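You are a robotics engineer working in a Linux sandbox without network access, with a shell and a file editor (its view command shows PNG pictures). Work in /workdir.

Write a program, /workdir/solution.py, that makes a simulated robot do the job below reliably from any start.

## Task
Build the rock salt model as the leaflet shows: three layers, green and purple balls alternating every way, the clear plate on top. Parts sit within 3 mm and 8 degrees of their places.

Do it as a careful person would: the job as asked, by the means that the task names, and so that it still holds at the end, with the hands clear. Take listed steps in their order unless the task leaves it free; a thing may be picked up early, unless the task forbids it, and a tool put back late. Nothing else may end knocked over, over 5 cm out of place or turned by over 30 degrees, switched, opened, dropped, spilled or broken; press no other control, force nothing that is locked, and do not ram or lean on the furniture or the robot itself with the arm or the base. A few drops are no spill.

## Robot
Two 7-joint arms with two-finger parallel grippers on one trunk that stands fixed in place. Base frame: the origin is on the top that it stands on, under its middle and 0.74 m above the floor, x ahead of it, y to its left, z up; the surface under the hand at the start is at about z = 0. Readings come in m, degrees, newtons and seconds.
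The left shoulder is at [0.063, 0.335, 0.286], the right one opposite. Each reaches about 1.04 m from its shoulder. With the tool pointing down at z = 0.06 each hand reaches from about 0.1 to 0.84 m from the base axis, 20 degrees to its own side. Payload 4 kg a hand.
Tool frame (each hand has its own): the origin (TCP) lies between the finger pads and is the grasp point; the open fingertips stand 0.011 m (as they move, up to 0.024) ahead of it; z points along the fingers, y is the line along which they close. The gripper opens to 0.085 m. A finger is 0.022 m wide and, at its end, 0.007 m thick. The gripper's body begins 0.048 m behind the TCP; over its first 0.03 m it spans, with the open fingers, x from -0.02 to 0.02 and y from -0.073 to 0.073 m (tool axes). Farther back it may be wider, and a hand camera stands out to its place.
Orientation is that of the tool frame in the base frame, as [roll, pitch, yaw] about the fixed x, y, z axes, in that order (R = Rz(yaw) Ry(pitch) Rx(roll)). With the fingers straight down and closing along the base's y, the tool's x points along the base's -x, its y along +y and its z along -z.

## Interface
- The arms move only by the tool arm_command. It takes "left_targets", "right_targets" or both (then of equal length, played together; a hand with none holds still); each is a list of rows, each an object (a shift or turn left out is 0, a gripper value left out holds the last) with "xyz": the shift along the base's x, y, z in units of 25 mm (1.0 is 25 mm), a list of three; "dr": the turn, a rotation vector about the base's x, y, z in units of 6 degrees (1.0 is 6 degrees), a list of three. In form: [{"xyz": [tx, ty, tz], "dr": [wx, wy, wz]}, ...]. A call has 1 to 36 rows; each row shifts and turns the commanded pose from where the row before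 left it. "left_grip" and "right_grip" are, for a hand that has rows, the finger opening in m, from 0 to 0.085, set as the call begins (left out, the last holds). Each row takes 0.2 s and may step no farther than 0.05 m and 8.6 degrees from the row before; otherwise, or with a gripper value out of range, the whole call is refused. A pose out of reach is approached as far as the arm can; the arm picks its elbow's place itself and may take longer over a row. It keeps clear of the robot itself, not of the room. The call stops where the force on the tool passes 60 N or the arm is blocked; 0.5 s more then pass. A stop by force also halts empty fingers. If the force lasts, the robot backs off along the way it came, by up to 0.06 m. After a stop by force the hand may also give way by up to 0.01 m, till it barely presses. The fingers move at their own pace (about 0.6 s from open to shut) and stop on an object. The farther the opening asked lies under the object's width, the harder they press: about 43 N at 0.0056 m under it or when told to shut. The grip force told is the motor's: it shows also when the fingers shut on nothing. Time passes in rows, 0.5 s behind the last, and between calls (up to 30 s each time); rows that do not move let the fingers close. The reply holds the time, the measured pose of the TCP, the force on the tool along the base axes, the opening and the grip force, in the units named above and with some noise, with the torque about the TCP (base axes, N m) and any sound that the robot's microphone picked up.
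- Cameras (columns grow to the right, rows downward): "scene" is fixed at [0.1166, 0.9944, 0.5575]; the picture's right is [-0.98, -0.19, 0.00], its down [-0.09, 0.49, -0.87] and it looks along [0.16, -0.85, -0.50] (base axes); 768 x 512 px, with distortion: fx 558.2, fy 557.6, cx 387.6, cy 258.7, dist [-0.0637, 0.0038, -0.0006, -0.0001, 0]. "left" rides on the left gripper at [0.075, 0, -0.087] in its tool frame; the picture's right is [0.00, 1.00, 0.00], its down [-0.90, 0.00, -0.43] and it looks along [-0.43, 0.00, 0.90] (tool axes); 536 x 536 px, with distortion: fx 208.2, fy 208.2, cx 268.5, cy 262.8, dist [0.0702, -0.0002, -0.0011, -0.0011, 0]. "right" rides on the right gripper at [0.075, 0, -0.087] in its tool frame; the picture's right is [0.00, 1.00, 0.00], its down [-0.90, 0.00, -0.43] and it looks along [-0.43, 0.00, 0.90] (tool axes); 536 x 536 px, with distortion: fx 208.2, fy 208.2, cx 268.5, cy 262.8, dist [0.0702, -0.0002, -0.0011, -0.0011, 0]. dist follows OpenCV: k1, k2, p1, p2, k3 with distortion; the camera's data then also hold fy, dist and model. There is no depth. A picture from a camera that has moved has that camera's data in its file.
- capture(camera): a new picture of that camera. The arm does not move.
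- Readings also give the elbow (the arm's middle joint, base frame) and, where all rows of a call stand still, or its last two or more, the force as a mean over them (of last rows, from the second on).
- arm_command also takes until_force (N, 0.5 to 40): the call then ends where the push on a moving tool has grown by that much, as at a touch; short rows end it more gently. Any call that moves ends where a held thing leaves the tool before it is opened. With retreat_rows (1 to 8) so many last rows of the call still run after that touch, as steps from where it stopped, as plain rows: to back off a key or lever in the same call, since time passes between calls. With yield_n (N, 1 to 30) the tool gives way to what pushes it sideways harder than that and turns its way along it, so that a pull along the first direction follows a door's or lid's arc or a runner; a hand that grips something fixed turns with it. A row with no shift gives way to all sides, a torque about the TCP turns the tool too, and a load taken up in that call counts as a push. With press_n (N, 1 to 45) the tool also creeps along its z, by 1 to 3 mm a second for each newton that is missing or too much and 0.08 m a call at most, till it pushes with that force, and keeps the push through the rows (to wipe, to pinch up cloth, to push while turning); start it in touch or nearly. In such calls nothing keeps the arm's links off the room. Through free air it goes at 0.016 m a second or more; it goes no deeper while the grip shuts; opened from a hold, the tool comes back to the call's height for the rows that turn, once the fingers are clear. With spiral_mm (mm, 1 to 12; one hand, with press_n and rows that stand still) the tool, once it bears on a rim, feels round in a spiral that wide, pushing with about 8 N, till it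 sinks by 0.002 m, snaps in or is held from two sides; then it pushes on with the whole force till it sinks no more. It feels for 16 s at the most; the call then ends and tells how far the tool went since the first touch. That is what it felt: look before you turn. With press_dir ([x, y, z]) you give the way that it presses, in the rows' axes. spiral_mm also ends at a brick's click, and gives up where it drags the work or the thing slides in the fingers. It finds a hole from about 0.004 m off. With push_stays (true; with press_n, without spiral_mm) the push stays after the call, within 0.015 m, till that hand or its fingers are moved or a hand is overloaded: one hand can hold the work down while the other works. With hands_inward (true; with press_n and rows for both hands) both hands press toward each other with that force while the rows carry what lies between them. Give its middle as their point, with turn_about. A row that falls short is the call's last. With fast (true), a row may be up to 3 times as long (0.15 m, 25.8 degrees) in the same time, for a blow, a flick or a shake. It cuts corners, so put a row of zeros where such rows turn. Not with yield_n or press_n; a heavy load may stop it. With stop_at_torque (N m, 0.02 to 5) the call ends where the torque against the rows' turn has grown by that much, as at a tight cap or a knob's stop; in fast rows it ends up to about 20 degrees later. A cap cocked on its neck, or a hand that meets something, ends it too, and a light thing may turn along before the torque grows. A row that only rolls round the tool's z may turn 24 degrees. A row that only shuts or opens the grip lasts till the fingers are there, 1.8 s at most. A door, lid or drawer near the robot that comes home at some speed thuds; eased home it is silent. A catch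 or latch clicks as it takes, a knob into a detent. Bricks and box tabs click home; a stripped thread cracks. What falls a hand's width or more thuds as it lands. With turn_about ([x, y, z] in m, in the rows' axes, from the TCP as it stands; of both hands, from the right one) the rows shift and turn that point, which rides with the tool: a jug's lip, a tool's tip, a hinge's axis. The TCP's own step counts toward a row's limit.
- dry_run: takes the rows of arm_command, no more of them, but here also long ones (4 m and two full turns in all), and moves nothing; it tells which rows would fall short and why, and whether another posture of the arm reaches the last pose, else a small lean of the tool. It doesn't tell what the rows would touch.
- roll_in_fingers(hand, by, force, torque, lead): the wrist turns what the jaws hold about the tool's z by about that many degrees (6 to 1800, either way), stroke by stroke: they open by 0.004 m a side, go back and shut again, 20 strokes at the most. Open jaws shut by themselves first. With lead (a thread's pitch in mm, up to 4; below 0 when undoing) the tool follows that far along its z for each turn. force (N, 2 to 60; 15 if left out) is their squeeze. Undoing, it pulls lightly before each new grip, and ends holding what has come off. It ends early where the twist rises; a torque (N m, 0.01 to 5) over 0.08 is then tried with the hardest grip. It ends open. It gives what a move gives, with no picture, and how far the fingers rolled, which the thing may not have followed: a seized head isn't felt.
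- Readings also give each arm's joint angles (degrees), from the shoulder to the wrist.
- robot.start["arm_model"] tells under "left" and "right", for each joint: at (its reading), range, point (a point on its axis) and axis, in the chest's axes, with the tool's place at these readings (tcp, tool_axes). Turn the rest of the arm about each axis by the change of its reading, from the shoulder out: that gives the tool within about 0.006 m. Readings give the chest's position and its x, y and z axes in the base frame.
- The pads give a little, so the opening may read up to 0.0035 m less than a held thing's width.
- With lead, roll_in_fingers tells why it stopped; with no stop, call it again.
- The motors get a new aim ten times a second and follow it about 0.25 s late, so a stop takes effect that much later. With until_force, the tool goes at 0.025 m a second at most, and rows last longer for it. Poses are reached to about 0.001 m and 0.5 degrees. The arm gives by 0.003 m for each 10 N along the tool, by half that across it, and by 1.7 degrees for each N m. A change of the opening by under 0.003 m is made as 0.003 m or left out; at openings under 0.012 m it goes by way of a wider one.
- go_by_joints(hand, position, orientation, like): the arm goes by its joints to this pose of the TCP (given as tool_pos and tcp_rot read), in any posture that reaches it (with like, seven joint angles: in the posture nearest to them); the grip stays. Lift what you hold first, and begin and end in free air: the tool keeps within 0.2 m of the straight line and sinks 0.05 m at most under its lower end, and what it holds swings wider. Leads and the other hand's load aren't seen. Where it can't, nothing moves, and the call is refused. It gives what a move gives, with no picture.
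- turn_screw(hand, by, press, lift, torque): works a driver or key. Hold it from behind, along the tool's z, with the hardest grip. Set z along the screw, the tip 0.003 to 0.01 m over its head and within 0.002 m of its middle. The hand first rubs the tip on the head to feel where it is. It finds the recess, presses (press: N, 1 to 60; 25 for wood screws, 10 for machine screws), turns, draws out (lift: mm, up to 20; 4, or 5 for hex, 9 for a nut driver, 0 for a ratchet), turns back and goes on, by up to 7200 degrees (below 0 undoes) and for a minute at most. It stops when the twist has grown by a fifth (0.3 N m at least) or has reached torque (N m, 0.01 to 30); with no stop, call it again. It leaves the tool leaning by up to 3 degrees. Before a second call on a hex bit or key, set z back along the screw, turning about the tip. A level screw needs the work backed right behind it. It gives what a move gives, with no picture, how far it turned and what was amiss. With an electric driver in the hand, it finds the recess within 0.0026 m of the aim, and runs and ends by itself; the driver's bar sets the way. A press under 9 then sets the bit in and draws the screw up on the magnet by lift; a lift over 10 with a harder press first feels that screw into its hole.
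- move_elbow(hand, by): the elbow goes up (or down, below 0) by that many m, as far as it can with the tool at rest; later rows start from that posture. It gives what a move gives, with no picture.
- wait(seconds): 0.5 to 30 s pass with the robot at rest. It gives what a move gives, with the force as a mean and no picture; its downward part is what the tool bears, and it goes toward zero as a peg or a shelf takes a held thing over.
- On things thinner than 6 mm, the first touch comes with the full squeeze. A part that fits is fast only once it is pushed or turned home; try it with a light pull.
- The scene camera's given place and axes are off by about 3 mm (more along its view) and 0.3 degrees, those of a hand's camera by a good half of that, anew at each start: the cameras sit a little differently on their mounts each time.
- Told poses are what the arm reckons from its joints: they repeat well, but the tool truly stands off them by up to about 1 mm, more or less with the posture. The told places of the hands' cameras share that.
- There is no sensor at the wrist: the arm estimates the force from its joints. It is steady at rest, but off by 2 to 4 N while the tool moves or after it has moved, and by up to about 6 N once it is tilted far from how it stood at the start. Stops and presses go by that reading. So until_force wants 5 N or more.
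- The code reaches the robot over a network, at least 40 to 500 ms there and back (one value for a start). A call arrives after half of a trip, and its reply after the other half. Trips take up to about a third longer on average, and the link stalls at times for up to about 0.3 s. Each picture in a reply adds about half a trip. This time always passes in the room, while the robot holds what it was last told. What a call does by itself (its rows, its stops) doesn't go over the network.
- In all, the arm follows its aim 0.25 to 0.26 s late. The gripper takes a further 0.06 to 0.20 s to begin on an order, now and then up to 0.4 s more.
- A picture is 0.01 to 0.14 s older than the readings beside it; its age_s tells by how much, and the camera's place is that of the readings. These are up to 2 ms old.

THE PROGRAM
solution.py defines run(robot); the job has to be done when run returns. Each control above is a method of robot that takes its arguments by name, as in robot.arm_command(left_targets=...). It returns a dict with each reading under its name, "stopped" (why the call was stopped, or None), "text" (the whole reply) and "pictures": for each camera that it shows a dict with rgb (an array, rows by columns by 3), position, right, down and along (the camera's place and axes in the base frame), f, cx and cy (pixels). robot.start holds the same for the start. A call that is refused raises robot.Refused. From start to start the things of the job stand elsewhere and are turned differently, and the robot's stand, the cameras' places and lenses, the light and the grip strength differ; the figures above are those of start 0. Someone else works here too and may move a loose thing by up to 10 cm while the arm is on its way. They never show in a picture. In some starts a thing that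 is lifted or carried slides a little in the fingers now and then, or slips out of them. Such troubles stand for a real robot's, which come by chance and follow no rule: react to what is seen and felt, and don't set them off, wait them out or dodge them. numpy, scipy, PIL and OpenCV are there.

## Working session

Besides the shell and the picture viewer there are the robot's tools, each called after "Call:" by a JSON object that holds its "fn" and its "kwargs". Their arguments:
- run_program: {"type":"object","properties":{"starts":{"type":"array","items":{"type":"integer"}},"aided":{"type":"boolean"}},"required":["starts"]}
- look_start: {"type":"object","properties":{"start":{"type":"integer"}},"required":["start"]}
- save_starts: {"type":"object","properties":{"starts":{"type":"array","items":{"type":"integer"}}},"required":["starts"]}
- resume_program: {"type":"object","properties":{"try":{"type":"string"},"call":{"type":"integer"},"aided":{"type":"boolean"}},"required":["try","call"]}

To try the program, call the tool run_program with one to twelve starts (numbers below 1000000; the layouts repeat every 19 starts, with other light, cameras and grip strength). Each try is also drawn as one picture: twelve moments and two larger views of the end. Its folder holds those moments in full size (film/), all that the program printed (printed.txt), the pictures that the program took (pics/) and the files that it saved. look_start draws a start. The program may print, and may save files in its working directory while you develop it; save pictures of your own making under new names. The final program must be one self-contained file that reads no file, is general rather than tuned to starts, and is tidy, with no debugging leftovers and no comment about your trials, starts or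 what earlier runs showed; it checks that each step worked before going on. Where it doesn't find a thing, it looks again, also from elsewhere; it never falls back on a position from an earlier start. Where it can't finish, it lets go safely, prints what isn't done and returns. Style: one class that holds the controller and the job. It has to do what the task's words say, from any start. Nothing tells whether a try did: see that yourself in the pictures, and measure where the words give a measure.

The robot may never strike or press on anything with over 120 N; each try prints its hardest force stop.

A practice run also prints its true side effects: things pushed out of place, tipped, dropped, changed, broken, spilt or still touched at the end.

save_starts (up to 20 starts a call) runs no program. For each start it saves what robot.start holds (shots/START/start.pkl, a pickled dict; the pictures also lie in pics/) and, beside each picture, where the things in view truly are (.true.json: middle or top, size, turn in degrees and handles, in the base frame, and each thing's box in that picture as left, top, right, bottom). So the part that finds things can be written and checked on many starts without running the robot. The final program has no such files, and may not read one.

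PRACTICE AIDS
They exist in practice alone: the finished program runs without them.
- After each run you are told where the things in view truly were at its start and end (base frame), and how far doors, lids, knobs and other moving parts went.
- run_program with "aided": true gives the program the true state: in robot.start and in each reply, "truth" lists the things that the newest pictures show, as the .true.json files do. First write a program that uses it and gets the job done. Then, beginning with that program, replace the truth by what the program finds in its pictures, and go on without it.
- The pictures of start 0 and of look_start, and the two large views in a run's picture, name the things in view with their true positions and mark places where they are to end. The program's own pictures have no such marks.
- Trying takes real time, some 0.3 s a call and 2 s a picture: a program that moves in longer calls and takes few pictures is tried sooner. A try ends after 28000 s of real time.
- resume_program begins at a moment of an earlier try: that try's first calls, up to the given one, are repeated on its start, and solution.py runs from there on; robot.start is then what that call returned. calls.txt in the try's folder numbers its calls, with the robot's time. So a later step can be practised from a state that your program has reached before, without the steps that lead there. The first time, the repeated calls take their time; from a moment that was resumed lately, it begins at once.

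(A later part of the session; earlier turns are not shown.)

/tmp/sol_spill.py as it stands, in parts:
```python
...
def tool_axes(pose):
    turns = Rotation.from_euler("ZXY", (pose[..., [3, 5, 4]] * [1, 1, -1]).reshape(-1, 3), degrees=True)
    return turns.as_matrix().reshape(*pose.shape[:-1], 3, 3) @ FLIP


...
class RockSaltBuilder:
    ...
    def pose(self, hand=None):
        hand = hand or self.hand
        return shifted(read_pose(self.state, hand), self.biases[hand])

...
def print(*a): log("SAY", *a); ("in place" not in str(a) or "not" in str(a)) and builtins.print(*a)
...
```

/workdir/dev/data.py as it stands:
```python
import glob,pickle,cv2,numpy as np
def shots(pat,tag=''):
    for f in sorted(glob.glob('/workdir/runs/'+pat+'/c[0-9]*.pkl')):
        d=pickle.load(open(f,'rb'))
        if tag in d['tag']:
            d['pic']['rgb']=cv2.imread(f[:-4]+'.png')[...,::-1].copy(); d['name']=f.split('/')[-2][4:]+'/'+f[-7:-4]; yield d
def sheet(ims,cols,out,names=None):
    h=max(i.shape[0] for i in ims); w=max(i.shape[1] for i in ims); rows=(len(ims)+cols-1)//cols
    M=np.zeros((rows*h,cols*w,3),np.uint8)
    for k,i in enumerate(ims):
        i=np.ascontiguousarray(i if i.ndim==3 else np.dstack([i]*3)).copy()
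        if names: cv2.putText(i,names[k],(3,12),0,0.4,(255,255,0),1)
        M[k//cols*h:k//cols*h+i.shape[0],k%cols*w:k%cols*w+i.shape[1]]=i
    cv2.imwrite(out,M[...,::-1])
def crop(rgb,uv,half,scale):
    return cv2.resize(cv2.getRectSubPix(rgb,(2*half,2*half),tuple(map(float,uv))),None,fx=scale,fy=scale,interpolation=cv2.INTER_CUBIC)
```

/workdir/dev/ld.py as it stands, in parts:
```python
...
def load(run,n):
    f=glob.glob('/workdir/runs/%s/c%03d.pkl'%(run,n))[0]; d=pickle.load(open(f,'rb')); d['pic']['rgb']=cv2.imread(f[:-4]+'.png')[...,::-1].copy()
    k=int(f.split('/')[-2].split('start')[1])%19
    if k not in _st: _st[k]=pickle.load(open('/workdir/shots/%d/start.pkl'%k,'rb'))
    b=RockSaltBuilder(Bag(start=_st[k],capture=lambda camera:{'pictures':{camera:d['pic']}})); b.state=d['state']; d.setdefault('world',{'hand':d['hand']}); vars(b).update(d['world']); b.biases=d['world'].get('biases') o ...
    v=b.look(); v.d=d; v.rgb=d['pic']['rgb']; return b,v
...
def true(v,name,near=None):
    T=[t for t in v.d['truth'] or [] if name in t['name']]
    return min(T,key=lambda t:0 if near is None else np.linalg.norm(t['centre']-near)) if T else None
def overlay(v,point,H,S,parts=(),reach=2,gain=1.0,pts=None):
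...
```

View /tmp/a.png

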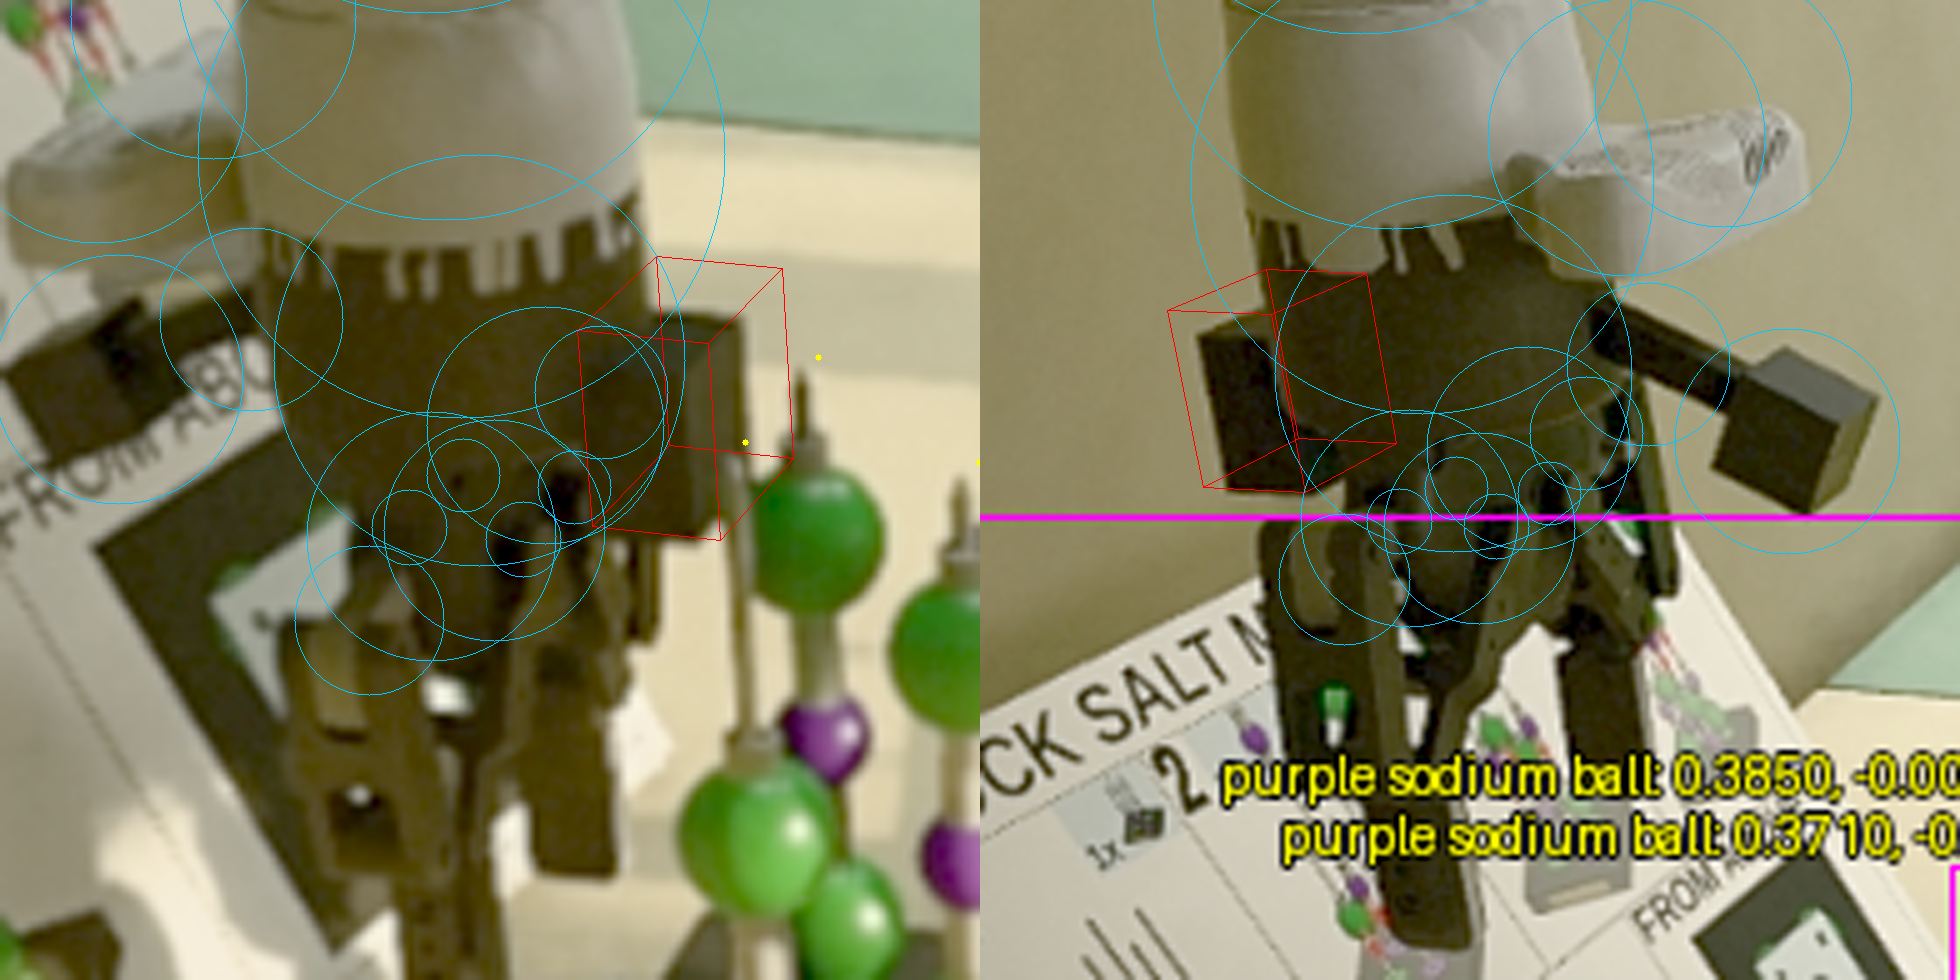

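```bash
cd /workdir && cat dev/gw.py | head -20; for s in 57 60 62; do echo == $s; grep -n '^SPILL\|^PICK\|^GIVE\|^MISS\|^SAY\|^hold\|^RECOUNT\|^plan_put\|FAIL' runs/013_start$s/log.txt | python -c "
import sys,re
L=[l.rstrip() for l in sys.stdin]; out=[]; blk=[]
for l in L+['0:PICK']:
    if ':PICK' in l:
        if not(any('in place' in x and 'not' not in x for x in blk) and len(blk)<=4): out+=blk
        blk=[]
    blk.append(l)
for l in out:
    l=re.sub(r'kind=|centre=|part=|hand=|pose=|0\.0000|J \[.*?\] de \S+|stopped in row|F \[.*?\]','',l); l=re.sub(r'(\d\.\d\d\d)\d',r'\1',l); print(re.sub(' +',' ',l)[:150])
" > /tmp/s$s.txt; wc -l /tmp/s$s.txt; done; cat /tmp/s57.txt
```

```text
import sys,glob,re
for f in sorted(glob.glob('/workdir/runs/%s*/log.txt'%sys.argv[1])):
    if any(x in f for x in sys.argv[2:]): continue
    L=open(f).read().split('\n'); pick=None; pic=0
    for i,l in enumerate(L):
        if l.startswith('PICK'): pick=l; start=i
        m=re.search(r'pic (\d+)',l); pic=m[1] if m else pic
        if l.startswith('GIVE'):
            prev=[x for x in L[start+1:i] if x.startswith('measure') or 'FAIL' in x or 'SAY' in x]
            p=re.search(r'kind=(\w+) centre=\[(.*?)\] ax=(\[.*?\])} hand=(\w).*pose=\[\S+ \S+ \S+ (\S+ \S+).*cost=(\S+)}',pick)
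            last=prev[-1] if prev else ''
            last=re.sub(r'\{kind=\w+ centre=|\[[-\d. ]+\] err| F .*? w|stopped in row|the force on the tool changed.*','',last)
            print(f.split('/')[-2][9:],'p'+str(pic),p[1][:3],p[2],p[4],p[5],p[6],'| n=%d'%len(prev),last[:125])
== 57
94 /tmp/s57.txt
== 60
67 /tmp/s60.txt
== 62
59 /tmp/s62.txt
79:PICK {{purple [0.239 0.134 0.022] ax=[0. 0. 1.]} right rough=False [0.239 0.134 0.034 60.0 ] cost=0.071} [1 0 0 0]
93:hold 0.022 0.021 {purple [-0.000 0.012] ax=[-0. -0.01 -1. ]}
96:SPILL [0.377 0.259 0.114 99.9 15.0 ]
177:PICK {{purple [0.371 -0.044 0.022] ax=[0. 0. 1.]} left rough=False [0.371 -0.044 0.034 ] cost=0.094} [1 0 0 1]
191:hold 0.022 0.021 {purple [ 0.012] ax=[-0. 0. -1.]}
195: #125 t264 l m 7 [0.356 0.188 0.215 -35.1 -] err [ 0. -0.1 -0.3] [-0.3 -0.3 -0.3] w 0.014 FAIL 9 (left hand): the held thing left the tool; the co
196:SAY purple: not held
224:RECOUNT [1 0 0 1] [1 1 0 1]
271:PICK {{green [0.349 -0.239 0.022] ax=[0. 0. 1.]} left rough=False [0.349 -0.239 0.034 240.0 ] cost=0.163} [1 1 1 1]
285:hold 0.032 0.030 {green [-0.000 - 0.012] ax=[ 0. 0. -1.]}
288:SPILL [0.333 0.007 0.102 222.6 15.0 ]
399:PICK {{purple [0.327 0.278 0.022] ax=[0. 0. 1.]} right rough=False [0.327 0.278 0.034 150.0 ] cost=0.149} [2 2 1 1]
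413:hold 0.022 0.021 {purple [0.000 - 0.011] ax=[ 0. -0. -1.]}
416:SPILL [0.325 -0.050 0.091 324.0 -15.0 ]
456:PICK {{purple [0.207 0.239 0.022] ax=[0. 0. 1.]} right rough=False [0.207 0.239 0.034 330.0 ] cost=0.552} [2 2 1 1]
495:PICK {{green [0.149 0.498 0.022] ax=[0. 0. 1.]} left rough=False [0.153 0.499 0.033 15.0 -20.0 ] cost=1.704} [2 2 2 1]
510:hold 0.032 0.030 {green [-0.000 0.012] ax=[-0.34 -0. -0.94]}
514:plan_put_down {yaw=20.000 rest=0 [0.394 0.391 0.032 20.0 -20.1 0.187]}
519:plan_put_down {yaw=20.000 rest=0 [0.394 0.391 0.033 20.0 -20.1 0.187]}
593:PICK {{purple [0.421 0.281 0.011] ax=[0.94 0.28 0.17]} left rough=False [0.427 0.283 0.028 16.8 -20.0 ] cost=3.440} [3 2 2 2]
598:PICK {{green [0.381 0.082 0.022] ax=[0. 0. 1.]} left rough=False [0.381 0.082 0.034 285.0 ] cost=0.262} [3 2 2 2]
603:PICK {{purple [0.455 -0.120 0.011] ax=[0.67 0.71 0.19]} left rough=False [0.457 -0.117 0.029 46.7 -10.0 ] cost=3.555} [3 2 2 2]
608:PICK {{purple [0.454 -0.120 0.011] ax=[-0.66 -0.75 -0.03]} left rough=False [0.458 -0.116 0.028 48.5 -20.0 ] cost=3.668} [3 2 2 2]
613:PICK {{purple [0.454 -0.120 0.011] ax=[-0.65 -0.76 0.06]} left rough=False [0.450 -0.125 0.028 -130.7 -20.0 ] cost=3.871} [3 2 2 2]
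627:hold 0.022 0.021 {purple [0.000 0.019] ax=[ 0.93 -0. -0.37]}
631:plan_put_down {yaw=240.000 rest=0 [0.399 -0.374 0.028 -120.0 68.0 0.093]}
636:plan_put_down {yaw=240.000 rest=0 [0.398 -0.375 0.029 -120.0 68.0 0.093]}
644:PICK {{purple [0.390 -0.390 0.022] ax=[0. 0.01 1. ]} right rough=False [0.390 -0.390 0.034 330.0 ] cost=0.548} [3 2 2 2]
659:hold 0.022 0.020 {purple [0.000 - 0.012] ax=[ 0. -0.01 -1. ]}
662:SPILL [0.379 0.240 0.121 280.0 -15.0 ]
695:PICK {{purple [0.421 0.281 0.011] ax=[-0.94 -0.24 0.26]} right rough=False [0.418 0.280 0.026 -165.9 -10.0 ] cost=4.515} [3 2 2 2]
701:PICK {{purple [0.422 0.281 0.011] ax=[-0.98 -0.21 0.04]} right rough=False [0.412 0.279 0.026 -167.9 -36.0 ] cost=4.089} [3 2 2 2]
715:hold 0.022 0.020 {purple [- - 0.019] ax=[ 0.8 -0.01 -0.6 ]}
719:plan_put_down {yaw=120.000 rest=0 [0.397 0.346 0.033 120.0 53.4 0.329]}
724:plan_put_down {yaw=120.000 rest=0 [0.397 0.348 0.033 120.0 53.4 0.329]}
732:PICK {{purple [0.390 0.360 0.022] ax=[ 0. -0. 1.]} left rough=False [0.390 0.360 0.034 30.0 ] cost=0.563} [3 2 2 2]
747:hold 0.022 0.020 {purple [0.000 0.011] ax=[ 0. -0. -1.]}
757:plan_put_down {yaw=40.000 rest=0 [0.413 -0.005 0.029 40.0 21.5 -2.5]}
762:plan_put_down {yaw=40.000 rest=0 [0.413 -0.005 0.029 40.0 21.5 -2.5]}
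770:PICK {{purple [0.420 - 0.021] ax=[-0.01 -0. 1. ]} left rough=False [0.420 - 0.033 45.0 ] cost=0.048} [3 2 2 2]
774:PICK {{purple [0.371 0.261 0.011] ax=[-0.16 -0.93 0.34]} left rough=False [0.373 0.274 0.024 80.5 -44.0 ] cost=4.940} [3 2 2 2]
783: #498 t1020 l c 14 [0.375 0.274 0.024 73.2 -44.0 ] err [-0.2 0.4 0.6] [-0. -0. -0.1] w 0.033 FAIL 15 (left hand): the force on the tool changed by
789:hold 0.022 0.021 {purple [0.000 - 0.019] ax=[ 0.75 -0.11 -0.65]}
793:plan_put_down {yaw=20.000 rest=0 [0.436 -0.096 0.034 20.0 48.9 6.1]}
798:plan_put_down {yaw=20.000 rest=0 [0.436 -0.094 0.036 20.0 44.6 -1.8]}
839:PICK {{green [0.381 0.077 0.016] ax=[-0.94 0.06 0.33]} left rough=True [0.381 0.077 0.028 270.0 ] cost=5.188} [3 2 2 3]
853:hold 0.045 0.044 {green [-0.000 0.011] ax=[-0.04 0.99 -0.12]}
857:plan_put_down {yaw=0.000 rest=1 [0.420 -0.000 0.027 -89.9 -0.100]}
862:plan_put_down {yaw=0.000 rest=1 [0.420 0.000 0.027 -89.9 -0.100]}
870:PICK {{green [0.419 0.000 0.016] ax=[-0.99 0.04 0.12]} left rough=False [0.413 0.000 0.030 177.7 -20.0 ] cost=3.038} [3 2 2 3]
874:PICK {{green [0.420 0.016 0.016] ax=[-0.92 0.03 0.4 ]} left rough=False [0.418 0.016 0.031 177.9 -10.0 ] cost=2.481} [3 2 2 3]
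888:hold 0.032 0.031 {green [- - 0.015] ax=[ 0.98 0.01 -0.21]}
892:plan_put_down {yaw=240.000 rest=0 [0.367 -0.407 0.024 -120.0 77.8 -0.497]}
897:plan_put_down {yaw=240.000 rest=0 [0.366 -0.407 0.026 -120.0 77.8 -0.497]}
900: #572 t1140 l c 13 [0.366 -0.407 0.034 -120.0 77.8 -0.497] err [ 8.9 -0.2 19.6] [ 0.1 -0.4 1.1] w 0.031 FAIL 14 (left hand): the arm was blocked (
901: #573 t1141 l c 5 [0.366 -0.407 0.034 -120.0 77.8 -0.497] err [10.3 -0.4 17. ] [-0.3 -1.2 2.3] w 0.031 FAIL 6 (left hand): the arm was blocked (up
903:plan_put_down {yaw=240.000 rest=0 [0.336 -0.437 0.026 -120.0 77.8 -0.497]}
908:plan_put_down {yaw=240.000 rest=0 [0.337 -0.436 0.026 -120.0 77.8 -0.497]}
911: #579 t1152 l c 13 [0.337 -0.436 0.034 -120.0 77.8 -0.497] err [10.8 -0.3 23.7] [0.1 0.2 1.8] w 0.031 FAIL 13 (left hand): the arm was blocked (up
912: #580 t1153 l c 6 [0.337 -0.436 0.034 -120.0 77.8 -0.497] err [10. -1.2 20.5] [ 0.4 -0.2 1.8] w 0.031 FAIL 7 (left hand): the arm was blocked (upp
914:plan_put_down {yaw=240.000 rest=0 [0.337 -0.406 0.026 -120.0 77.8 -0.497]}
919:plan_put_down {yaw=240.000 rest=0 [0.337 -0.407 0.026 -120.0 77.8 -0.497]}
922: #586 t1163 l c 13 [0.337 -0.407 0.034 -120.0 77.8 -0.497] err [ 9.2 0.1 13.1] [-0. -1.2 1.6] w 0.031 FAIL 14 (left hand): the arm was blocked (up
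923: #587 t1164 l c 4 [0.337 -0.407 0.034 -120.0 77.8 -0.497] err [ 9.4 0.9 12.4] [-0.3 -1.1 2.5] w 0.031 FAIL 3 (left hand): the arm was blocked (upp
925:plan_put_down {yaw=240.000 rest=0 [0.397 -0.407 0.026 -120.0 77.8 -0.497]}
930:plan_put_down {yaw=240.000 rest=0 [0.397 -0.406 0.026 -120.0 77.8 -0.497]}
933: #593 t1174 l c 13 [0.397 -0.406 0.034 -120.0 77.8 -0.497] err [-3. -3.4 21.8] [-0.5 -0.1 0.8] w 0.031 FAIL 12 (left hand): the arm was blocked (u
934: #594 t1176 l c 5 [0.397 -0.406 0.034 -120.0 77.8 -0.497] err [ 8.8 -3.5 24.3] [ 0.2 -0.2 2.1] w 0.031 FAIL 6 (left hand): the arm was blocked (up
936:plan_put_down {yaw=240.000 rest=0 [0.367 -0.436 0.026 -120.0 77.8 -0.497]}
941:plan_put_down {yaw=240.000 rest=0 [0.366 -0.437 0.025 -120.0 80.0 0.327]}
944: #600 t1184 l c 13 [0.366 -0.437 0.033 -120.0 80.0 0.327] err [12.1 0.7 43.2] [ 0.7 -0. 1.8] w 0.030 FAIL 9 (left hand): the arm was blocked (uppe
945: #601 t1186 l c 9 [0.366 -0.437 0.033 -120.0 80.0 0.327] err [20.7 1.4 44. ] [ 1. -0.1 2.6] w 0.030 FAIL 5 (left hand): the arm was blocked (upper
947:plan_put_down {yaw=240.000 rest=0 [0.336 -0.377 0.025 -120.0 80.0 0.327]}
952:plan_put_down {yaw=240.000 rest=0 [0.336 -0.377 0.026 -120.0 80.0 0.327]}
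955: #607 t1196 l c 13 [0.336 -0.377 0.034 -120.0 80.0 0.327] err [ 6.7 0.3 24.8] [-0.1 -0.8 1.4] w 0.030 FAIL 11 (left hand): the arm was blocked (up
956: #608 t1197 l c 6 [0.336 -0.377 0.034 -120.0 80.0 0.327] err [11.5 -0.5 30.1] [-0.1 -0.6 2.5] w 0.030 FAIL 3 (left hand): the arm was blocked (upp
962: #615 t1217 l c 4 [0.300 0.469 0.030 110.0 ] err [ 0.4 -0.3 5.9] [0.1 0.1 0.1] w 0.030 FAIL 4 (left hand): the force on the tool changed by as muc
997:PICK {{green [0.302 0.471 0.016] ax=[-0.34 0.94 0.11]} left rough=True [0.308 0.473 0.027 15.0 -10.0 ] cost=5.797} [3 2 2 3]
1011:hold 0.045 0.044 {green [-0.000 - 0.015] ax=[0.15 0.99 0.02]}
1015:plan_put_down {yaw=0.000 rest=1 [0.393 0.450 0.030 15.0 -9.8 -0.394]}
1020:plan_put_down {yaw=0.000 rest=1 [0.394 0.451 0.031 15.0 -9.8 -0.394]}
1028:PICK {{green [0.390 0.449 0.015] ax=[ 0.39 -0.92 -0.04]} left rough=False [0.392 0.442 0.029 -66.8 -28.0 ] cost=3.132} [3 2 2 3]
1042:hold 0.032 0.030 {green [-0.000 0.015] ax=[ 0.88 0. -0.47]}
1046:plan_put_down {yaw=240.000 rest=0 [0.396 -0.318 0.028 -120.0 61.8 -0.132]}
1051:plan_put_down {yaw=240.000 rest=0 [0.396 -0.318 0.028 -120.0 61.8 -0.132]}
1123:PICK {{purple [0.360 -0.069 0.011] ax=[-0.13 0.88 0.45]} left rough=True [0.364 -0.069 0.023 180.0 ] cost=6.789} [3 2 3 3]
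1136:hold 0.045 0.045 {purple [0.004 - 0.015] ax=[-0.07 -0.98 -0.19]}
1140:plan_put_down {yaw=0.000 rest=1 [0.424 -0.090 0.026 -179.8 -0.100 -0.100]}
1145:plan_put_down {yaw=0.000 rest=1 [0.424 -0.090 0.027 -179.8 -0.100 -0.100]}
1153:PICK {{purple [0.420 -0.089 0.010] ax=[-0.31 0.95 0.07]} right rough=False [0.418 -0.083 0.027 108.3 -20.0 ] cost=4.208} [3 2 3 3]
1159:PICK {{purple [0.420 -0.089 0.011] ax=[ 0.26 -0.96 0.06]} right rough=False [0.422 -0.095 0.028 -75.0 -20.0 ] cost=3.846} [3 2 3 3]
1173:hold 0.022 0.020 {purple [0.000 0.018] ax=[ 0.94 -0.02 -0.34]}
1177:plan_put_down {yaw=100.000 rest=0 [0.453 0.432 0.027 100.0 70.1 1.1]}
1182:plan_put_down {yaw=100.000 rest=0 [0.453 0.437 0.028 100.0 70.1 1.1]}
```

```bash
cd /workdir && sed -n '747,775p;839,875p' runs/013_start57/log.txt | cut -c1-215 | grep -v ' pic '; grep -h 'was blocked' runs/01[23]*/log.txt | sed 's/.*FAIL//' | cut -c1-200 | sed 's/row [0-9]*//' | sort | uniq -c; grep -h 'was blocked' runs/013_start57/log.txt | head -3 | cut -c1-200; grep -n '^base True' runs/013_start57/log.txt | awk '{print $1,$3,$4,$6}' | awk 'NR%6==0' | tr '\n' ';' | sed 's/{centre=//g; s/:base//g'
```

```text
hold 0.022 0.0209 {kind=purple centre=[0.0001 0.0000 0.0117] ax=[ 0. -0. -1.]}
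  #478 t984 l m 2 [0.3894 0.3600 0.0537 29.8 0.0000 0.1000] err [-0.7 -0.1  0.7] [ 0.   0.1 -0. ] F [0.8, -0.2, -1.3] w 0.0209 J [  3  29  10 128 -12  24 -12] de 0.02 
  #479 t985 l m 6 [0.3887 0.3599 0.2300 29.8 0.1000 0.1000] err [ 0.  -0.1  0.7] [ 0.1 -0.1  0. ] F [0.3, -1.2, -0.9] w 0.0209 J [  9   8  16 113  -3  59 -21] de 0.01 
plan_install {kind=purple rod=3 turn=315 pose=[0.4068 0.1521 0.1427 -34.8 -0.0000 0.1000]}
  #480 t988 l m 10 [0.4068 0.1521 0.2147 -34.8 0.0000 0.1000] err [ 0.6 -0.5 -0.8] [ 0.3 -0.  -0.3] F [1.1, 0.0, -1.0] w 0.02 J [ 26  17  -1 105   0  58   7] de 0.01 
held {kind=purple centre=[0.0050 -0.0007 0.0101] ax=[ 0.37  0.04 -0.93]} sh 0.58 n 11 true-est [-2.9  1.6 30.2] tilt 180
base True {centre=[0.3818 0.1702 0.0000] yaw=10.121}
plan_install None
plan_install None
plan_put_down {yaw=40.000 rest=0 pose=[0.4138 -0.0057 0.0291 40.0 21.5 -2.5]}
  #482 t993 l m 12 [0.4138 -0.0057 0.2300 40.0 21.5 -2.5] err [-1.2  0.8 -0.6] [-0.2  0.   0.2] F [2.3, -0.9, -1.6] w 0.02 J [  67   28   16   90   16   63 -101] de 0.03 
held {kind=purple centre=[0.0050 -0.0007 0.0101] ax=[ 0.37  0.04 -0.93]} UNSEEN true-est [-10.8  -8.8  27.2] tilt 159
base True {centre=[0.3813 0.1702 0.0000] yaw=9.762}
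plan_put_down {yaw=40.000 rest=0 pose=[0.4138 -0.0057 0.0291 40.0 21.5 -2.5]}
  #484 t995 l m 1 [0.4138 -0.0057 0.2300 40.0 21.5 -2.5] err [ 0.9 -0.5 -0.1] [-0.2  0.   0.2] F [1.9, -2.1, -1.7] w 0.02 J [  67   28   16   89   16   64 -100] de 0.03 
  #485 t996 l m 4 [0.4138 -0.0057 0.0991 40.0 21.5 -2.5] err [0.1 0.4 0.1] [ 0.3 -0.1  0.1] F [2.1, -0.8, -0.9] w 0.02 J [  67   39   16   99   16   44 -107] de 0.04 
  #486 t1000 l c 13 [0.4138 -0.0057 0.0371 40.0 21.5 -2.5] err [-0.1  0.  -0.2] [-0.2 -0.3 -0.3] F [-0.2, -0.5, -0.7] w 0.02 J [  68   46   17  101   16   35 -109] de 0.05 
  #487 t1001 l c 4 [0.4138 -0.0057 0.0291 40.0 21.5 -2.5] err [ 0.2 -0.1 -0.5] [ 0.3  0.4 -0.1] F [2.6, -0.3, -0.8] w 0.02 J [  68   47   18  101   16   35 -110] de 0.06 
  #488 t1003 l m 1 [0.4141 -0.0058 0.0286 40.3 21.9 -2.6] err [0.  0.1 0. ] [0. 0. 0.] F [2.5, -0.3, -0.7] w 0.0331 J [  68   47   18  101   16   35 -110] de 0.06 
  #489 t1004 l m 4 [0.4016 -0.0141 0.0657 40.3 21.9 -2.6] err [-0.2 -0.2  0.4] [0. 0. 0.] F [1.6, -1.1, -4.3] w 0.0331 J [  70   43   18  100   16   40 -110] de 0.05 
  #490 t1006 l m 5 [0.4014 -0.0143 0.2300 40.3 21.9 -2.6] err [0.1 0.4 0.1] [ 0.  -0.1 -0. ] F [1.2, -0.8, -1.5] w 0.0331 J [  71   28   18   89   15   64 -102] de 0.03 
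PICK {part={kind=purple centre=[0.4202 -0.0000 0.0211] ax=[-0.01 -0.    1.  ]} hand=left rough=False pose=[0.4202 -0.0000 0.0331 45.0 0.0000 0.0000] cost=0.048} [3 2 2 2]
  #491 t1008 l m 4 [0.4202 -0.0000 0.2300 45.0 0.0000 0.0000] err [-0.2 -0.6  0.6] [-0.5  0.   0.1] F [0.4, -1.9, -2.6] w 0.0331 J [ 50  28  12  84  -6  68 -82] de 0.02 
base True {centre=[0.3814 0.1705 0.0000] yaw=10.363}
PICK {part={kind=purple centre=[0.3718 0.2617 0.0110] ax=[-0.16 -0.93  0.34]} hand=left rough=False pose=[0.3739 0.2744 0.0243 80.5 -44.0 0.0000] cost=4.940} [3 2 2 2]
  #493 t1012 l m 10 [0.3813 0.3189 0.2300 80.5 -44.0 0.0000] err [-0.2  0.9 -0.3] [0.  0.1 0. ] F [0.8, -1.7, -0.5] w 0.0331 J [-14  26  22 108 -38  86 -28] de 0.04 
PICK {part={kind=green centre=[0.3810 0.0778 0.0160] ax=[-0.94  0.06  0.33]} hand=left rough=True pose=[0.3810 0.0778 0.0280 270.0 0.0000 0.0000] cost=5.188} [3 2 2 3]
  #535 t1079 l m 8 [0.3810 0.0778 0.2300 -90.0 0.0000 0.0000] err [-0.4 -0.1  0.2] [0.  0.1 0.2] F [-0.5, -0.6, 0.2] w 0.056 J [ 16  21 -29  99  11  63  41] de 0.06 
base True {centre=[0.3818 0.1708 0.0000] yaw=10.103}
measure True {kind=green centre=[0.3816 0.0775 0.0160] ax=[-0.99  0.12 -0.11]} true-est [ 0.4 -0.5  0. ] tilt 90
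  #537 t1082 l m 4 [0.3816 0.0775 0.0930 -90.0 0.0000 0.0000] err [ 0.1 -0.6  0.5] [ 0.1  0.  -0.1] F [-0.4, -1.0, 2.2] w 0.056 J [ 21  33 -24 110  20  41  33] de 0.07 
measure True {kind=green centre=[0.3816 0.0774 0.0160] ax=[-0.99  0.16 -0.05]} true-est [ 0.4 -0.4 -0. ] tilt 90
  #539 t1083 l m 1 [0.3816 0.0774 0.0930 -90.0 0.0000 0.0000] err [-0.1 -0.4 -0.5] [ 0.1  0.  -0.1] F [-0.3, -0.7, 1.3] w 0.056 J [ 22  33 -24 110  20  41  33] de 0.07 
  #540 t1086 l c 13 [0.3816 0.0774 0.0280 -90.0 0.0000 0.0000] err [ 0.8  0.3 -0.5] [-0.4  0.  -0.1] F [1.6, -1.3, 0.2] w 0.056 J [ 25  41 -19 113  24  30  30] de 0.07 
measure True {kind=green centre=[0.3815 0.0776 0.0160] ax=[-0.99  0.04  0.12]} true-est [ 0.5 -0.6 -0. ] tilt 90
  #542 t1087 l m 1 [0.3815 0.0776 0.0280 -90.0 0.0000 0.0000] err [ 0.1 -0.2 -0.2] [ 0.1  0.  -0.1] F [1.1, -0.3, 0.4] w 0.056 J [ 25  40 -19 113  24  30  29] de 0.07 
  #543 t1089 l m 1 [0.3817 0.0774 0.0278 -89.9 0.0000 -0.1000] err [0.  0.  0.1] [0. 0. 0.] F [1.2, -0.3, 0.6] w 0.0447 J [ 25  40 -19 113  24  30  29] de 0.07 
hold 0.045 0.0447 {kind=green centre=[-0.0002 0.0000 0.0119] ax=[-0.04  0.99 -0.12]}
  #544 t1090 l m 2 [0.3817 0.0774 0.0479 -89.9 0.0000 -0.1000] err [-0.4  0.1  0.6] [0. 0. 0.] F [0.0, 0.4, 0.3] w 0.0447 J [ 24  38 -20 112  23  34  31] de 0.07 
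  #545 t1092 l m 6 [0.3813 0.0775 0.2300 -89.9 0.0000 -0.1000] err [-0.7 -0.6 -0.4] [0. 0. 0.] F [0.8, -0.2, -1.0] w 0.0447 J [ 16  21 -29  99  11  63  40] de 0.06 
plan_install None
plan_put_down {yaw=0.000 rest=1 pose=[0.4200 -0.0002 0.0274 -89.9 0.0000 -0.1000]}
  #546 t1094 l m 3 [0.4200 -0.0002 0.2300 -89.9 0.0000 -0.1000] err [ 0.6  0.2 -0.3] [ 0. -0.  0.] F [-0.3, -1.0, 0.7] w 0.0447 J [ 25  31 -28  83  15  70  35] de 0.07 
held {kind=green centre=[0.0004 0.0002 0.0118] ax=[-0.04  0.99 -0.12]} sh 0.73 n 41 true-est [ 0.6  0.4 -0.9] tilt 90
base True {centre=[0.3817 0.1717 0.0000] yaw=8.951}
plan_put_down {yaw=0.000 rest=1 pose=[0.4202 0.0004 0.0273 -89.9 0.0000 -0.1000]}
  #548 t1096 l m 1 [0.4202 0.0004 0.2300 -89.9 0.0000 -0.1000] err [ 0.4 -0.3 -0.3] [ 0. -0.  0.] F [-0.3, -1.0, 0.7] w 0.0447 J [ 25  31 -28  83  15  70  35] de 0.07 
  #549 t1097 l m 4 [0.4202 0.0004 0.0973 -89.9 0.0000 -0.1000] err [-1.1  0.2 -0.2] [ 0. -0.  0.] F [2.7, 0.0, 0.4] w 0.0447 J [ 27  40 -24  94  20  50  31] de 0.08 
  #550 t1101 l c 13 [0.4202 0.0004 0.0353 -89.9 0.0000 -0.1000] err [ 1.5  0.6 -0.2] [ 0. -0.  0.] F [-0.1, -1.0, -0.7] w 0.0447 J [ 29  46 -21  96  23  42  28] de 0.08 
  #551 t1102 l c 4 [0.4202 0.0004 0.0273 -89.9 0.0000 -0.1000] err [-1.   0.1  0.5] [-0.1 -0.   0. ] F [-0.8, 0.0, 2.6] w 0.0447 J [ 29  47 -21  97  23  40  28] de 0.08 
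  #552 t1104 l m 1 [0.4193 0.0005 0.0278 -90.0 0.0000 -0.1000] err [ 0.1 -0.1 -0.8] [0. 0. 0.] F [-0.6, -0.3, 0.8] w 0.0563 J [ 29  47 -21  97  23  40  28] de 0.08 
  #553 t1105 l m 4 [0.4194 0.0004 0.0670 -90.0 0.0000 -0.1000] err [-0.1  0.4  0.7] [0.  0.  0.1] F [2.4, -1.2, 0.0] w 0.0563 J [ 28  43 -23  96  22  46  30] de 0.08 
  #554 t1107 l m 5 [0.4194 0.0008 0.2300 -90.0 0.0000 0.0000] err [ 0.2 -0.1  0.4] [ 0.   0.  -0.1] F [1.1, -1.8, 0.0] w 0.0563 J [ 25  31 -28  83  15  69  35] de 0.07 
PICK {part={kind=green centre=[0.4190 0.0001 0.0160] ax=[-0.99  0.04  0.12]} hand=left rough=False pose=[0.4137 0.0003 0.0306 177.7 -20.0 0.0000] cost=3.038} [3 2 2 3]
  #555 t1112 l m 14 [0.3915 0.0012 0.2300 -182.3 -20.0 0.0000] err [ 0.1 -1.  -1.1] [-0.1 -0.   0. ] F [1.3, -1.5, -1.3] w 0.0435 J [ 23  24 -45 103  42  57  96] de 0.10 
base True {centre=[0.3818 0.1699 0.0000] yaw=9.898}
PICK {part={kind=green centre=[0.4209 0.0161 0.0160] ax=[-0.92  0.03  0.4 ]} hand=left rough=False pose=[0.4182 0.0162 0.0313 177.9 -10.0 0.0000] cost=2.481} [3 2 2 3]
  #557 t1115 l m 2 [0.4069 0.0166 0.2300 177.9 -10.0 0.0000] err [-0.1  0.3  0.6] [ 0.2 -0.1  0.5] F [0.2, -2.1, -1.6] w 0.0435 J [ 14  28 -48  96  33  62 110] de 0.11 
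     12  stopped in  (left hand): the arm was blocked (upper arm on something outside); the commanded pose is now the measured one
      2  stopped in  (right hand): the arm was blocked (forearm on something outside); the commanded pose is now the measured one
  #572 t1140 l c 13 [0.3669 -0.4072 0.0340 -120.0 77.8 -0.4975] err [ 8.9 -0.2 19.6] [ 0.1 -0.4  1.1] F [-0.4, 0.4, 1.9] w 0.0313 J [ 30  99 -67  41 -14  48 108] de 0.15 FAIL stopped in row 14 (left h
  #573 t1141 l c 5 [0.3669 -0.4072 0.0340 -120.0 77.8 -0.4975] err [10.3 -0.4 17. ] [-0.3 -1.2  2.3] F [1.4, 1.3, 2.4] w 0.0313 J [ 30  98 -67  40 -13  48 109] de 0.15 FAIL stopped in row 6 (left hand
  #579 t1152 l c 13 [0.3375 -0.4369 0.0344 -120.0 77.8 -0.4975] err [10.8 -0.3 23.7] [0.1 0.2 1.8] F [1.1, -0.6, 3.2] w 0.0313 J [ 33  99 -68  40 -14  45 109] de 0.15 FAIL stopped in row 13 (left hand
82 [0.3824 0.1707 yaw=9.870};215 [0.3810 0.1705 yaw=9.950};353 [0.3816 0.1707 yaw=9.259};460 [0.3818 0.1708 yaw=10.070};581 [0.3813 0.1702 yaw=9.954};687 [0.3820 0.1706 yaw=10.080};773 [0.3814 0.1705 yaw=10.363};861 [0.3817 0.1717 yaw=8.951};1019 [0.3847 0.1695 yaw=14.058};1144 [0.3846 0.1705 yaw=13.083};
```

```bash
cd /workdir && sed -n '889,901p' runs/013_start57/log.txt | cut -c1-190 | grep '#'; grep -H -B3 'forearm on' runs/01[23]*/log.txt | cut -c6-200 | grep '#'; python - <<'E'
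import re,glob
# elbow deviation at low-wrist poses
for f in sorted(glob.glob('/workdir/runs/01[23]*/log.txt')):
    for l in open(f):
        m=re.search(r'#(\d+) t\d+ (\w) c \d+ \[(\S+) (\S+) (\S+) (\S+) (\S+) \S+\].*J (\[.*?\]) de (\S+)',l)
        if m and abs(float(m[7]))>45 and ' c 1' in l and 'start57' not in f: print(f[14:25],m[2],m[3],m[4],m[6],m[7],m[8],m[9],'FAIL' in l)
E
```

```text
  #566 t1126 l m 2 [0.4176 0.0169 0.0510 174.6 -9.8 -0.0985] err [ 0.2 -0.3  0.5] [0. 0. 0.] F [1.8, -0.2, -1.3] w 0.0313 J [ 22  44 -34 107  52  39  95] de 0.12 
  #567 t1128 l m 6 [0.4178 0.0166 0.2300 174.6 -9.8 -0.0985] err [-0.5 -0.4 -0.2] [-0.  -0.1  0.1] F [0.8, 0.4, -1.9] w 0.0313 J [ 13  30 -49  94  34  63 114] de 0.12 
  #568 t1132 l m 16 [0.3675 -0.4071 0.2300 240.0 77.8 -0.4975] err [ 0.4 -0.5 -0.7] [-0.1 -0.1 -0.2] F [0.0, 0.9, 3.3] w 0.0313 J [ 27  82 -67  50 -16  46  94] de 0.17 
  #569 pic 171
  #570 t1135 l m 1 [0.3669 -0.4072 0.2300 -120.0 77.8 -0.4975] err [0.6 0.8 0.2] [-0.1  0.2  0.2] F [-0.1, 1.1, 4.4] w 0.0313 J [ 27  82 -67  51 -16  45  95] de 0.18 
  #571 t1136 l m 4 [0.3669 -0.4072 0.0960 -120.0 77.8 -0.4975] err [-0.9 -0.4 -0.4] [ 0.4 -0.1 -0.1] F [0.9, -0.2, 2.8] w 0.0313 J [ 28  94 -68  47 -14  44 105] de 0.17 
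  #572 t1140 l c 13 [0.3669 -0.4072 0.0340 -120.0 77.8 -0.4975] err [ 8.9 -0.2 19.6] [ 0.1 -0.4  1.1] F [-0.4, 0.4, 1.9] w 0.0313 J [ 30  99 -67  41 -14  48 108] de 0.15 FAIL stopped in row 
  #573 t1141 l c 5 [0.3669 -0.4072 0.0340 -120.0 77.8 -0.4975] err [10.3 -0.4 17. ] [-0.3 -1.2  2.3] F [1.4, 1.3, 2.4] w 0.0313 J [ 30  98 -67  40 -13  48 109] de 0.15 FAIL stopped in row 6 
013_start59/log.txt-  #505 t1015 r m 1 [0.3387 0.4346 0.2300 120.0 73.9 -0.2066] err [ 0.4 -0.6 -0.3] [0.1 0.2 0. ] F [0.8, -0.7, 0.6] w 0.0304 J [ 30  86 -84  50  14  42  76] de 0.21 
013_start59/log.txt-  #506 t1017 r m 4 [0.3387 0.4346 0.0973 120.0 73.9 -0.2066] err [-1.1  0.6  0.5] [-0.3 -0.2 -0. ] F [-0.1, 0.2, -0.9] w 0.0304 J [ 31  98 -84  48  15  40  86] de 0.20 
013_start59/log.txt:  #507 t1020 r c 13 [0.3387 0.4346 0.0353 120.0 73.9 -0.2066] err [ 4.4  5.6 46.1] [ 0.2  0.4 -2.2] F [0.2, 0.8, 17.5] w 0.0304 J [ 32 101 -87  44  18  42  90] de 0.18 FAIL st
013_start59/log.txt:  #508 t1021 r c 10 [0.3387 0.4346 0.0353 120.0 73.9 -0.2066] err [ 5.   2.6 30.4] [ 0.6 -1.8 -2.8] F [1.3, -3.3, -4.6] w 0.0304 J [ 32 101 -85  44  18  42  90] de 0.18 FAIL s
012_start41 l 0.4527 -0.4348 -100.0 71.0 [ 29  95 -64  48 -18  24 102] 0.17 False
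012_start49 r 0.4558 0.1989 120.0 49.5 [ 29  66  -8  70 -54  57 124] 0.03 False
012_start51 r 0.4403 0.0388 -40.0 62.4 [  94   76   42   76   18   63 -122] 0.15 False
013_start58 r 0.3682 0.3467 120.0 61.6 [ 29  80 -40  60 -34  42 110] 0.13 False
013_start59 r 0.4565 0.2278 120.0 61.3 [  8  91 -68  61  11  48  92] 0.22 False
013_start59 r 0.3387 0.4346 120.0 73.9 [ 32 101 -87  44  18  42  90] 0.18 True
013_start59 r 0.3387 0.4346 120.0 73.9 [ 32 101 -85  44  18  42  90] 0.18 True
013_start59 r 0.3682 0.4350 120.0 73.9 [ 38  95 -46  33 -36  53 111] 0.09 False
013_start59 l 0.3373 -0.4087 -120.0 61.5 [ 32  89 -60  51  -3  38  90] 0.17 False
013_start60 r 0.3923 0.4381 100.0 59.5 [ 31  91 -70  58  41  18  44] 0.21 False
013_start60 l 0.4525 -0.3460 -100.0 59.5 [ 26  77 -38  66 -50  25 114] 0.13 False
013_start60 l 0.4526 -0.4348 -100.0 71.0 [ 32  90 -49  49 -47  27 118] 0.13 False
013_start60 r 0.3380 0.4365 120.0 60.8 [ 37  91 -62  43   3  42  84] 0.14 False
013_start61 r 0.4525 0.4339 100.0 61.3 [ 29  98 -84  47  46  28  53] 0.21 False
013_start62 r 0.3923 0.4381 100.0 61.1 [ 29  93 -73  60  48  16  42] 0.23 False
013_start62 l 0.4521 -0.4391 -100.0 69.1 [ 47  82  -2  49 -95  47 126] 0.01 False
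013_start62 l 0.3978 -0.3467 -120.0 60.9 [ 22  97 -81  52  29  47  76] 0.22 False
013_start62 r 0.2433 -0.2162 -40.0 -48.4 [ -4  52  15 128 -48  59  33] 0.06 False
```

```bash
cd /workdir && cat > solution.py <<'E'
import numpy as np, cv2
def run(robot):
    def show(t, s): print(t, s["t"], s["left_tool_pos"], s["left_elbow"], np.round(s["left_joint angles"]), s.get("stopped"))
    show("start", robot.start)
    show("elbow", robot.move_elbow(hand="left", by=0.3))
    show("down", robot.arm_command(left_targets=[{"xyz":[0,0,-1.34]}]*4+[{"xyz":[0,0,0]}]))
    show("down", robot.arm_command(left_targets=[{"xyz":[0,0,-0.19]}]*13+[{"xyz":[0,0,0]}], until_force=7))
    show("rest", robot.arm_command(left_targets=[{"xyz":[0,0,0]}]*20))
    robot.capture(camera="scene")
    show("up", robot.arm_command(left_targets=[{"xyz":[0,0,1.3]}]*6))
E
```

```text
(no output)
```

Call:
{"fn": "resume_program", "kwargs": {"try": "013_start57", "call": 570, "aided": true}}

```text
start 57: the program ran to its end; ended at 1149 s after 6 calls; force stops 0; side effects: chloride is still touched; picture: runs/015_start57/film.png
truly, at the start (base frame, m): lattice base middle [0.382, 0.17, 0.083], turned -170.0 degrees; green chloride ball middle [0.187, -0.154, 0.022], turned 67.0 degrees; purple sodium ball middle [0.371, -0.046, 0.022], turned -86.0 degrees; green chloride ball middle [0.35, -0.24, 0.022], turned -17.0 degrees; purple sodium ball middle [0.385, -0.004, 0.022], turned 99.0 degrees; purple sodium ball middle [0.303, 0.032, 0.034], turned -64.0 degrees; green chloride ball middle [0.421, 0.05, 0.022], turned -144.0 degrees; purple sodium ball middle [0.208, 0.238, 0.022], turned -84.0 degrees; green chloride ball middle [0.184, 0.173, 0.022], turned 148.0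 degrees; green chloride ball middle [0.28, 0.539, 0.022], turned 121.0 degrees; purple sodium ball middle [0.237, 0.134, 0.022], turned 110.0 degrees; green chloride ball middle [0.15, 0.497, 0.022], turned -93.0 degrees; purple sodium ball middle [0.328, 0.277, 0.022], turned 90.0 degrees; top plate middle [0.147, 0.005, 0.014], turned 165.0 degrees; peg board middle [0.295, -0.03, 0.014], turned -90.0 degrees; leaflet middle [0.622, 0.185, 0.133], turned -95.0 degrees
truly, at the end (base frame, m): lattice base middle [0.382, 0.17, 0.083], turned -170.0 degrees; green chloride ball middle [0.364, 0.145, 0.042], turned -114.0 degrees; purple sodium ball middle [0.357, 0.188, 0.042], turned 176.0 degrees; green chloride ball middle [0.36, -0.42, 0.223], turned 122.0 degrees; purple sodium ball middle [0.408, 0.152, 0.042], turned -23.0 degrees; purple sodium ball middle [0.4, 0.196, 0.086], turned -14.0 degrees; green chloride ball middle [0.4, 0.196, 0.042], turned -19.0 degrees; purple sodium ball middle [0.364, 0.144, 0.086], turned -81.0 degrees; green chloride ball middle [0.356, 0.188, 0.086], turned -40.0 degrees; green chloride ball middle [0.4, 0.196, 0.13], turned -172.0 degrees; purple sodium ball middle [0.365, -0.071, 0.011], turned -167.0 degrees; green chloride ball middle [0.408, 0.152, 0.086], turned -142.0 degrees; purple sodium ball middle [0.408, 0.152, 0.13], turned -138.0 degrees; top plate middle [0.147, 0.005, 0.014], turned 165.0 degrees; collection rack middle [0.355, -0.755, 0.042], turned -90.0 degrees; manifold lid middle [0.245, -0.755, 0.016], turned -90.0 degrees
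start 1134.7 [0.3681, -0.4071, 0.2299] [0.4358, 0.1522, 0.353] [ 27.  82. -67.  51. -16.  45.  95.] None
elbow 1137.9 [0.3673, -0.4074, 0.2301] [0.3481, 0.07, 0.4469] [ 43.  68.  -8.  52. -80.  67. 117.] None
down 1139.5 [0.3673, -0.4071, 0.0954] [0.3689, 0.052, 0.354] [ 43.  81.  -9.  48. -82.  66. 126.] None
down 1142.8 [0.3673, -0.4075, 0.0345] [0.372, 0.0481, 0.3011] [ 43.  88. -10.  43. -82.  66. 128.] None
rest 1147.4 [0.3673, -0.4073, 0.0343] [0.3711, 0.0471, 0.3021] [ 43.  88.  -9.  43. -82.  66. 128.] None
up 1149.2 [0.3673, -0.4072, 0.228] [0.3471, 0.0689, 0.448] [ 43.  67.  -8.  53. -81.  67. 117.] None
```

```bash
cd /workdir && sed -n '732,752p' runs/013_start57/log.txt | cut -c1-170; cat > dev/t2.py <<'E'
exec(open('/workdir/dev/ld.py').read())
import re
L=open('/workdir/runs/013_start57/log.txt').read().split('\n'); ns=[int(m[1]) for l in L[740:762] if (m:=re.search(r'pic (\d+)',l))]
ims=[]
for n in ns[-3:]:
    b,v=load('013_start57',n); p=b.pose(); c=p[:3]+tool_axes(p)@[0,0,0.0]
    ims.append(overlay(v,c,110,3,gain=1.5)); t=true(v,'purple',c); print(n,(np.array(t['centre'])-p[:3])@tool_axes(p)*1000)
cv2.imwrite('/tmp/a.png',np.hstack(ims)[...,::-1])
E
python dev/t2.py
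```

```text
PICK {part={kind=purple centre=[0.3909 0.3602 0.0222] ax=[ 0. -0.  1.]} hand=left rough=False pose=[0.3909 0.3602 0.0342 30.0 0.0000 0.0000] cost=0.563} [3 2 2 2]
  #468 t970 r m 26 [0.3900 -0.5600 0.3400 -35.0 0.0000 0.0000] err [ 0.3 -0.8  1.1] [ 0.3  0.1 -0.1] F [0.0, 0.4, 0.1] w 0.0853 J [-47  13 -15  86   4  82  -3] de 0.03 
  #469 t972 l m 7 [0.3909 0.3602 0.2300 30.0 0.0000 0.0000] err [ 0.5 -0.4 -0.6] [0.1 0.2 0.3] F [0.7, -0.7, 0.1] w 0.0328 J [  9   9  16 113  -2  59 -22] de 0.01 
  #470 pic 147
base True {centre=[0.3814 0.1698 0.0000] yaw=10.187}
measure True {kind=purple centre=[0.3888 0.3599 0.0220] ax=[0. 0. 1.]} 
  #471 t975 l m 4 [0.3888 0.3599 0.0990 30.0 0.0000 0.0000] err [0.3 0.3 0.4] [ 0.1  0.  -0.2] F [0.5, -0.8, -0.5] w 0.0328 J [  5  23  13 125 -10  33 -14] de 0.02 
  #472 pic 148
measure True {kind=purple centre=[0.3894 0.3601 0.0220] ax=[0. 0. 1.]} 
  #473 t976 l m 1 [0.3894 0.3601 0.0990 30.0 0.0000 0.0000] err [-0.3 -0.   0.5] [ 0.1  0.  -0.2] F [0.5, -0.9, -0.5] w 0.0328 J [  5  23  13 125 -10  33 -14] de 0.02 
  #474 t980 l c 14 [0.3894 0.3601 0.0340 30.0 0.0000 0.0000] err [ 0.2 -0.  -1.1] [-0.2  0.   0.1] F [1.1, -1.7, 1.9] w 0.0328 J [  1  33   9 128 -14  20 -11] de 0.02 
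  #475 pic 149
measure True {kind=purple centre=[0.3895 0.3600 0.0220] ax=[0. 0. 1.]} 
  #476 t981 l m 1 [0.3895 0.3600 0.0340 30.0 0.0000 0.0000] err [-0.1 -0.1 -0.2] [-0.2  0.   0.1] F [1.2, -1.5, 1.3] w 0.0328 J [  1  33   9 128 -14  20 -11] de 0.02 
  #477 t983 l m 1 [0.3894 0.3599 0.0338 29.8 0.0000 0.1000] err [ 0.   0.1 -0.1] [0. 0. 0.] F [1.2, -1.6, 1.1] w 0.0209 J [  1  33   9 128 -14  20 -11] de 0.02 
hold 0.022 0.0209 {kind=purple centre=[0.0001 0.0000 0.0117] ax=[ 0. -0. -1.]}
  #478 t984 l m 2 [0.3894 0.3600 0.0537 29.8 0.0000 0.1000] err [-0.7 -0.1  0.7] [ 0.   0.1 -0. ] F [0.8, -0.2, -1.3] w 0.0209 J [  3  29  10 128 -12  24 -12] de 0.02 
  #479 t985 l m 6 [0.3887 0.3599 0.2300 29.8 0.1000 0.1000] err [ 0.  -0.1  0.7] [ 0.1 -0.1  0. ] F [0.3, -1.2, -0.9] w 0.0209 J [  9   8  16 113  -3  59 -21] de 0.01 
plan_install {kind=purple rod=3 turn=315 pose=[0.4068 0.1521 0.1427 -34.8 -0.0000 0.1000]}
  #480 t988 l m 10 [0.4068 0.1521 0.2147 -34.8 0.0000 0.1000] err [ 0.6 -0.5 -0.8] [ 0.3 -0.  -0.3] F [1.1, 0.0, -1.0] w 0.02 J [ 26  17  -1 105   0  58   7] de 0.01 
  #481 pic 150Traceback (most recent call last):
  File "/workdir/dev/t2.py", line 7, in <module>
    ims.append(overlay(v,c,110,3,gain=1.5)); t=true(v,'purple',c); print(n,(np.array(t['centre'])-p[:3])@tool_axes(p)*1000)
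                                                                                     ~^^^^^^^^^^
TypeError: 'NoneType' object is not subscriptable
```

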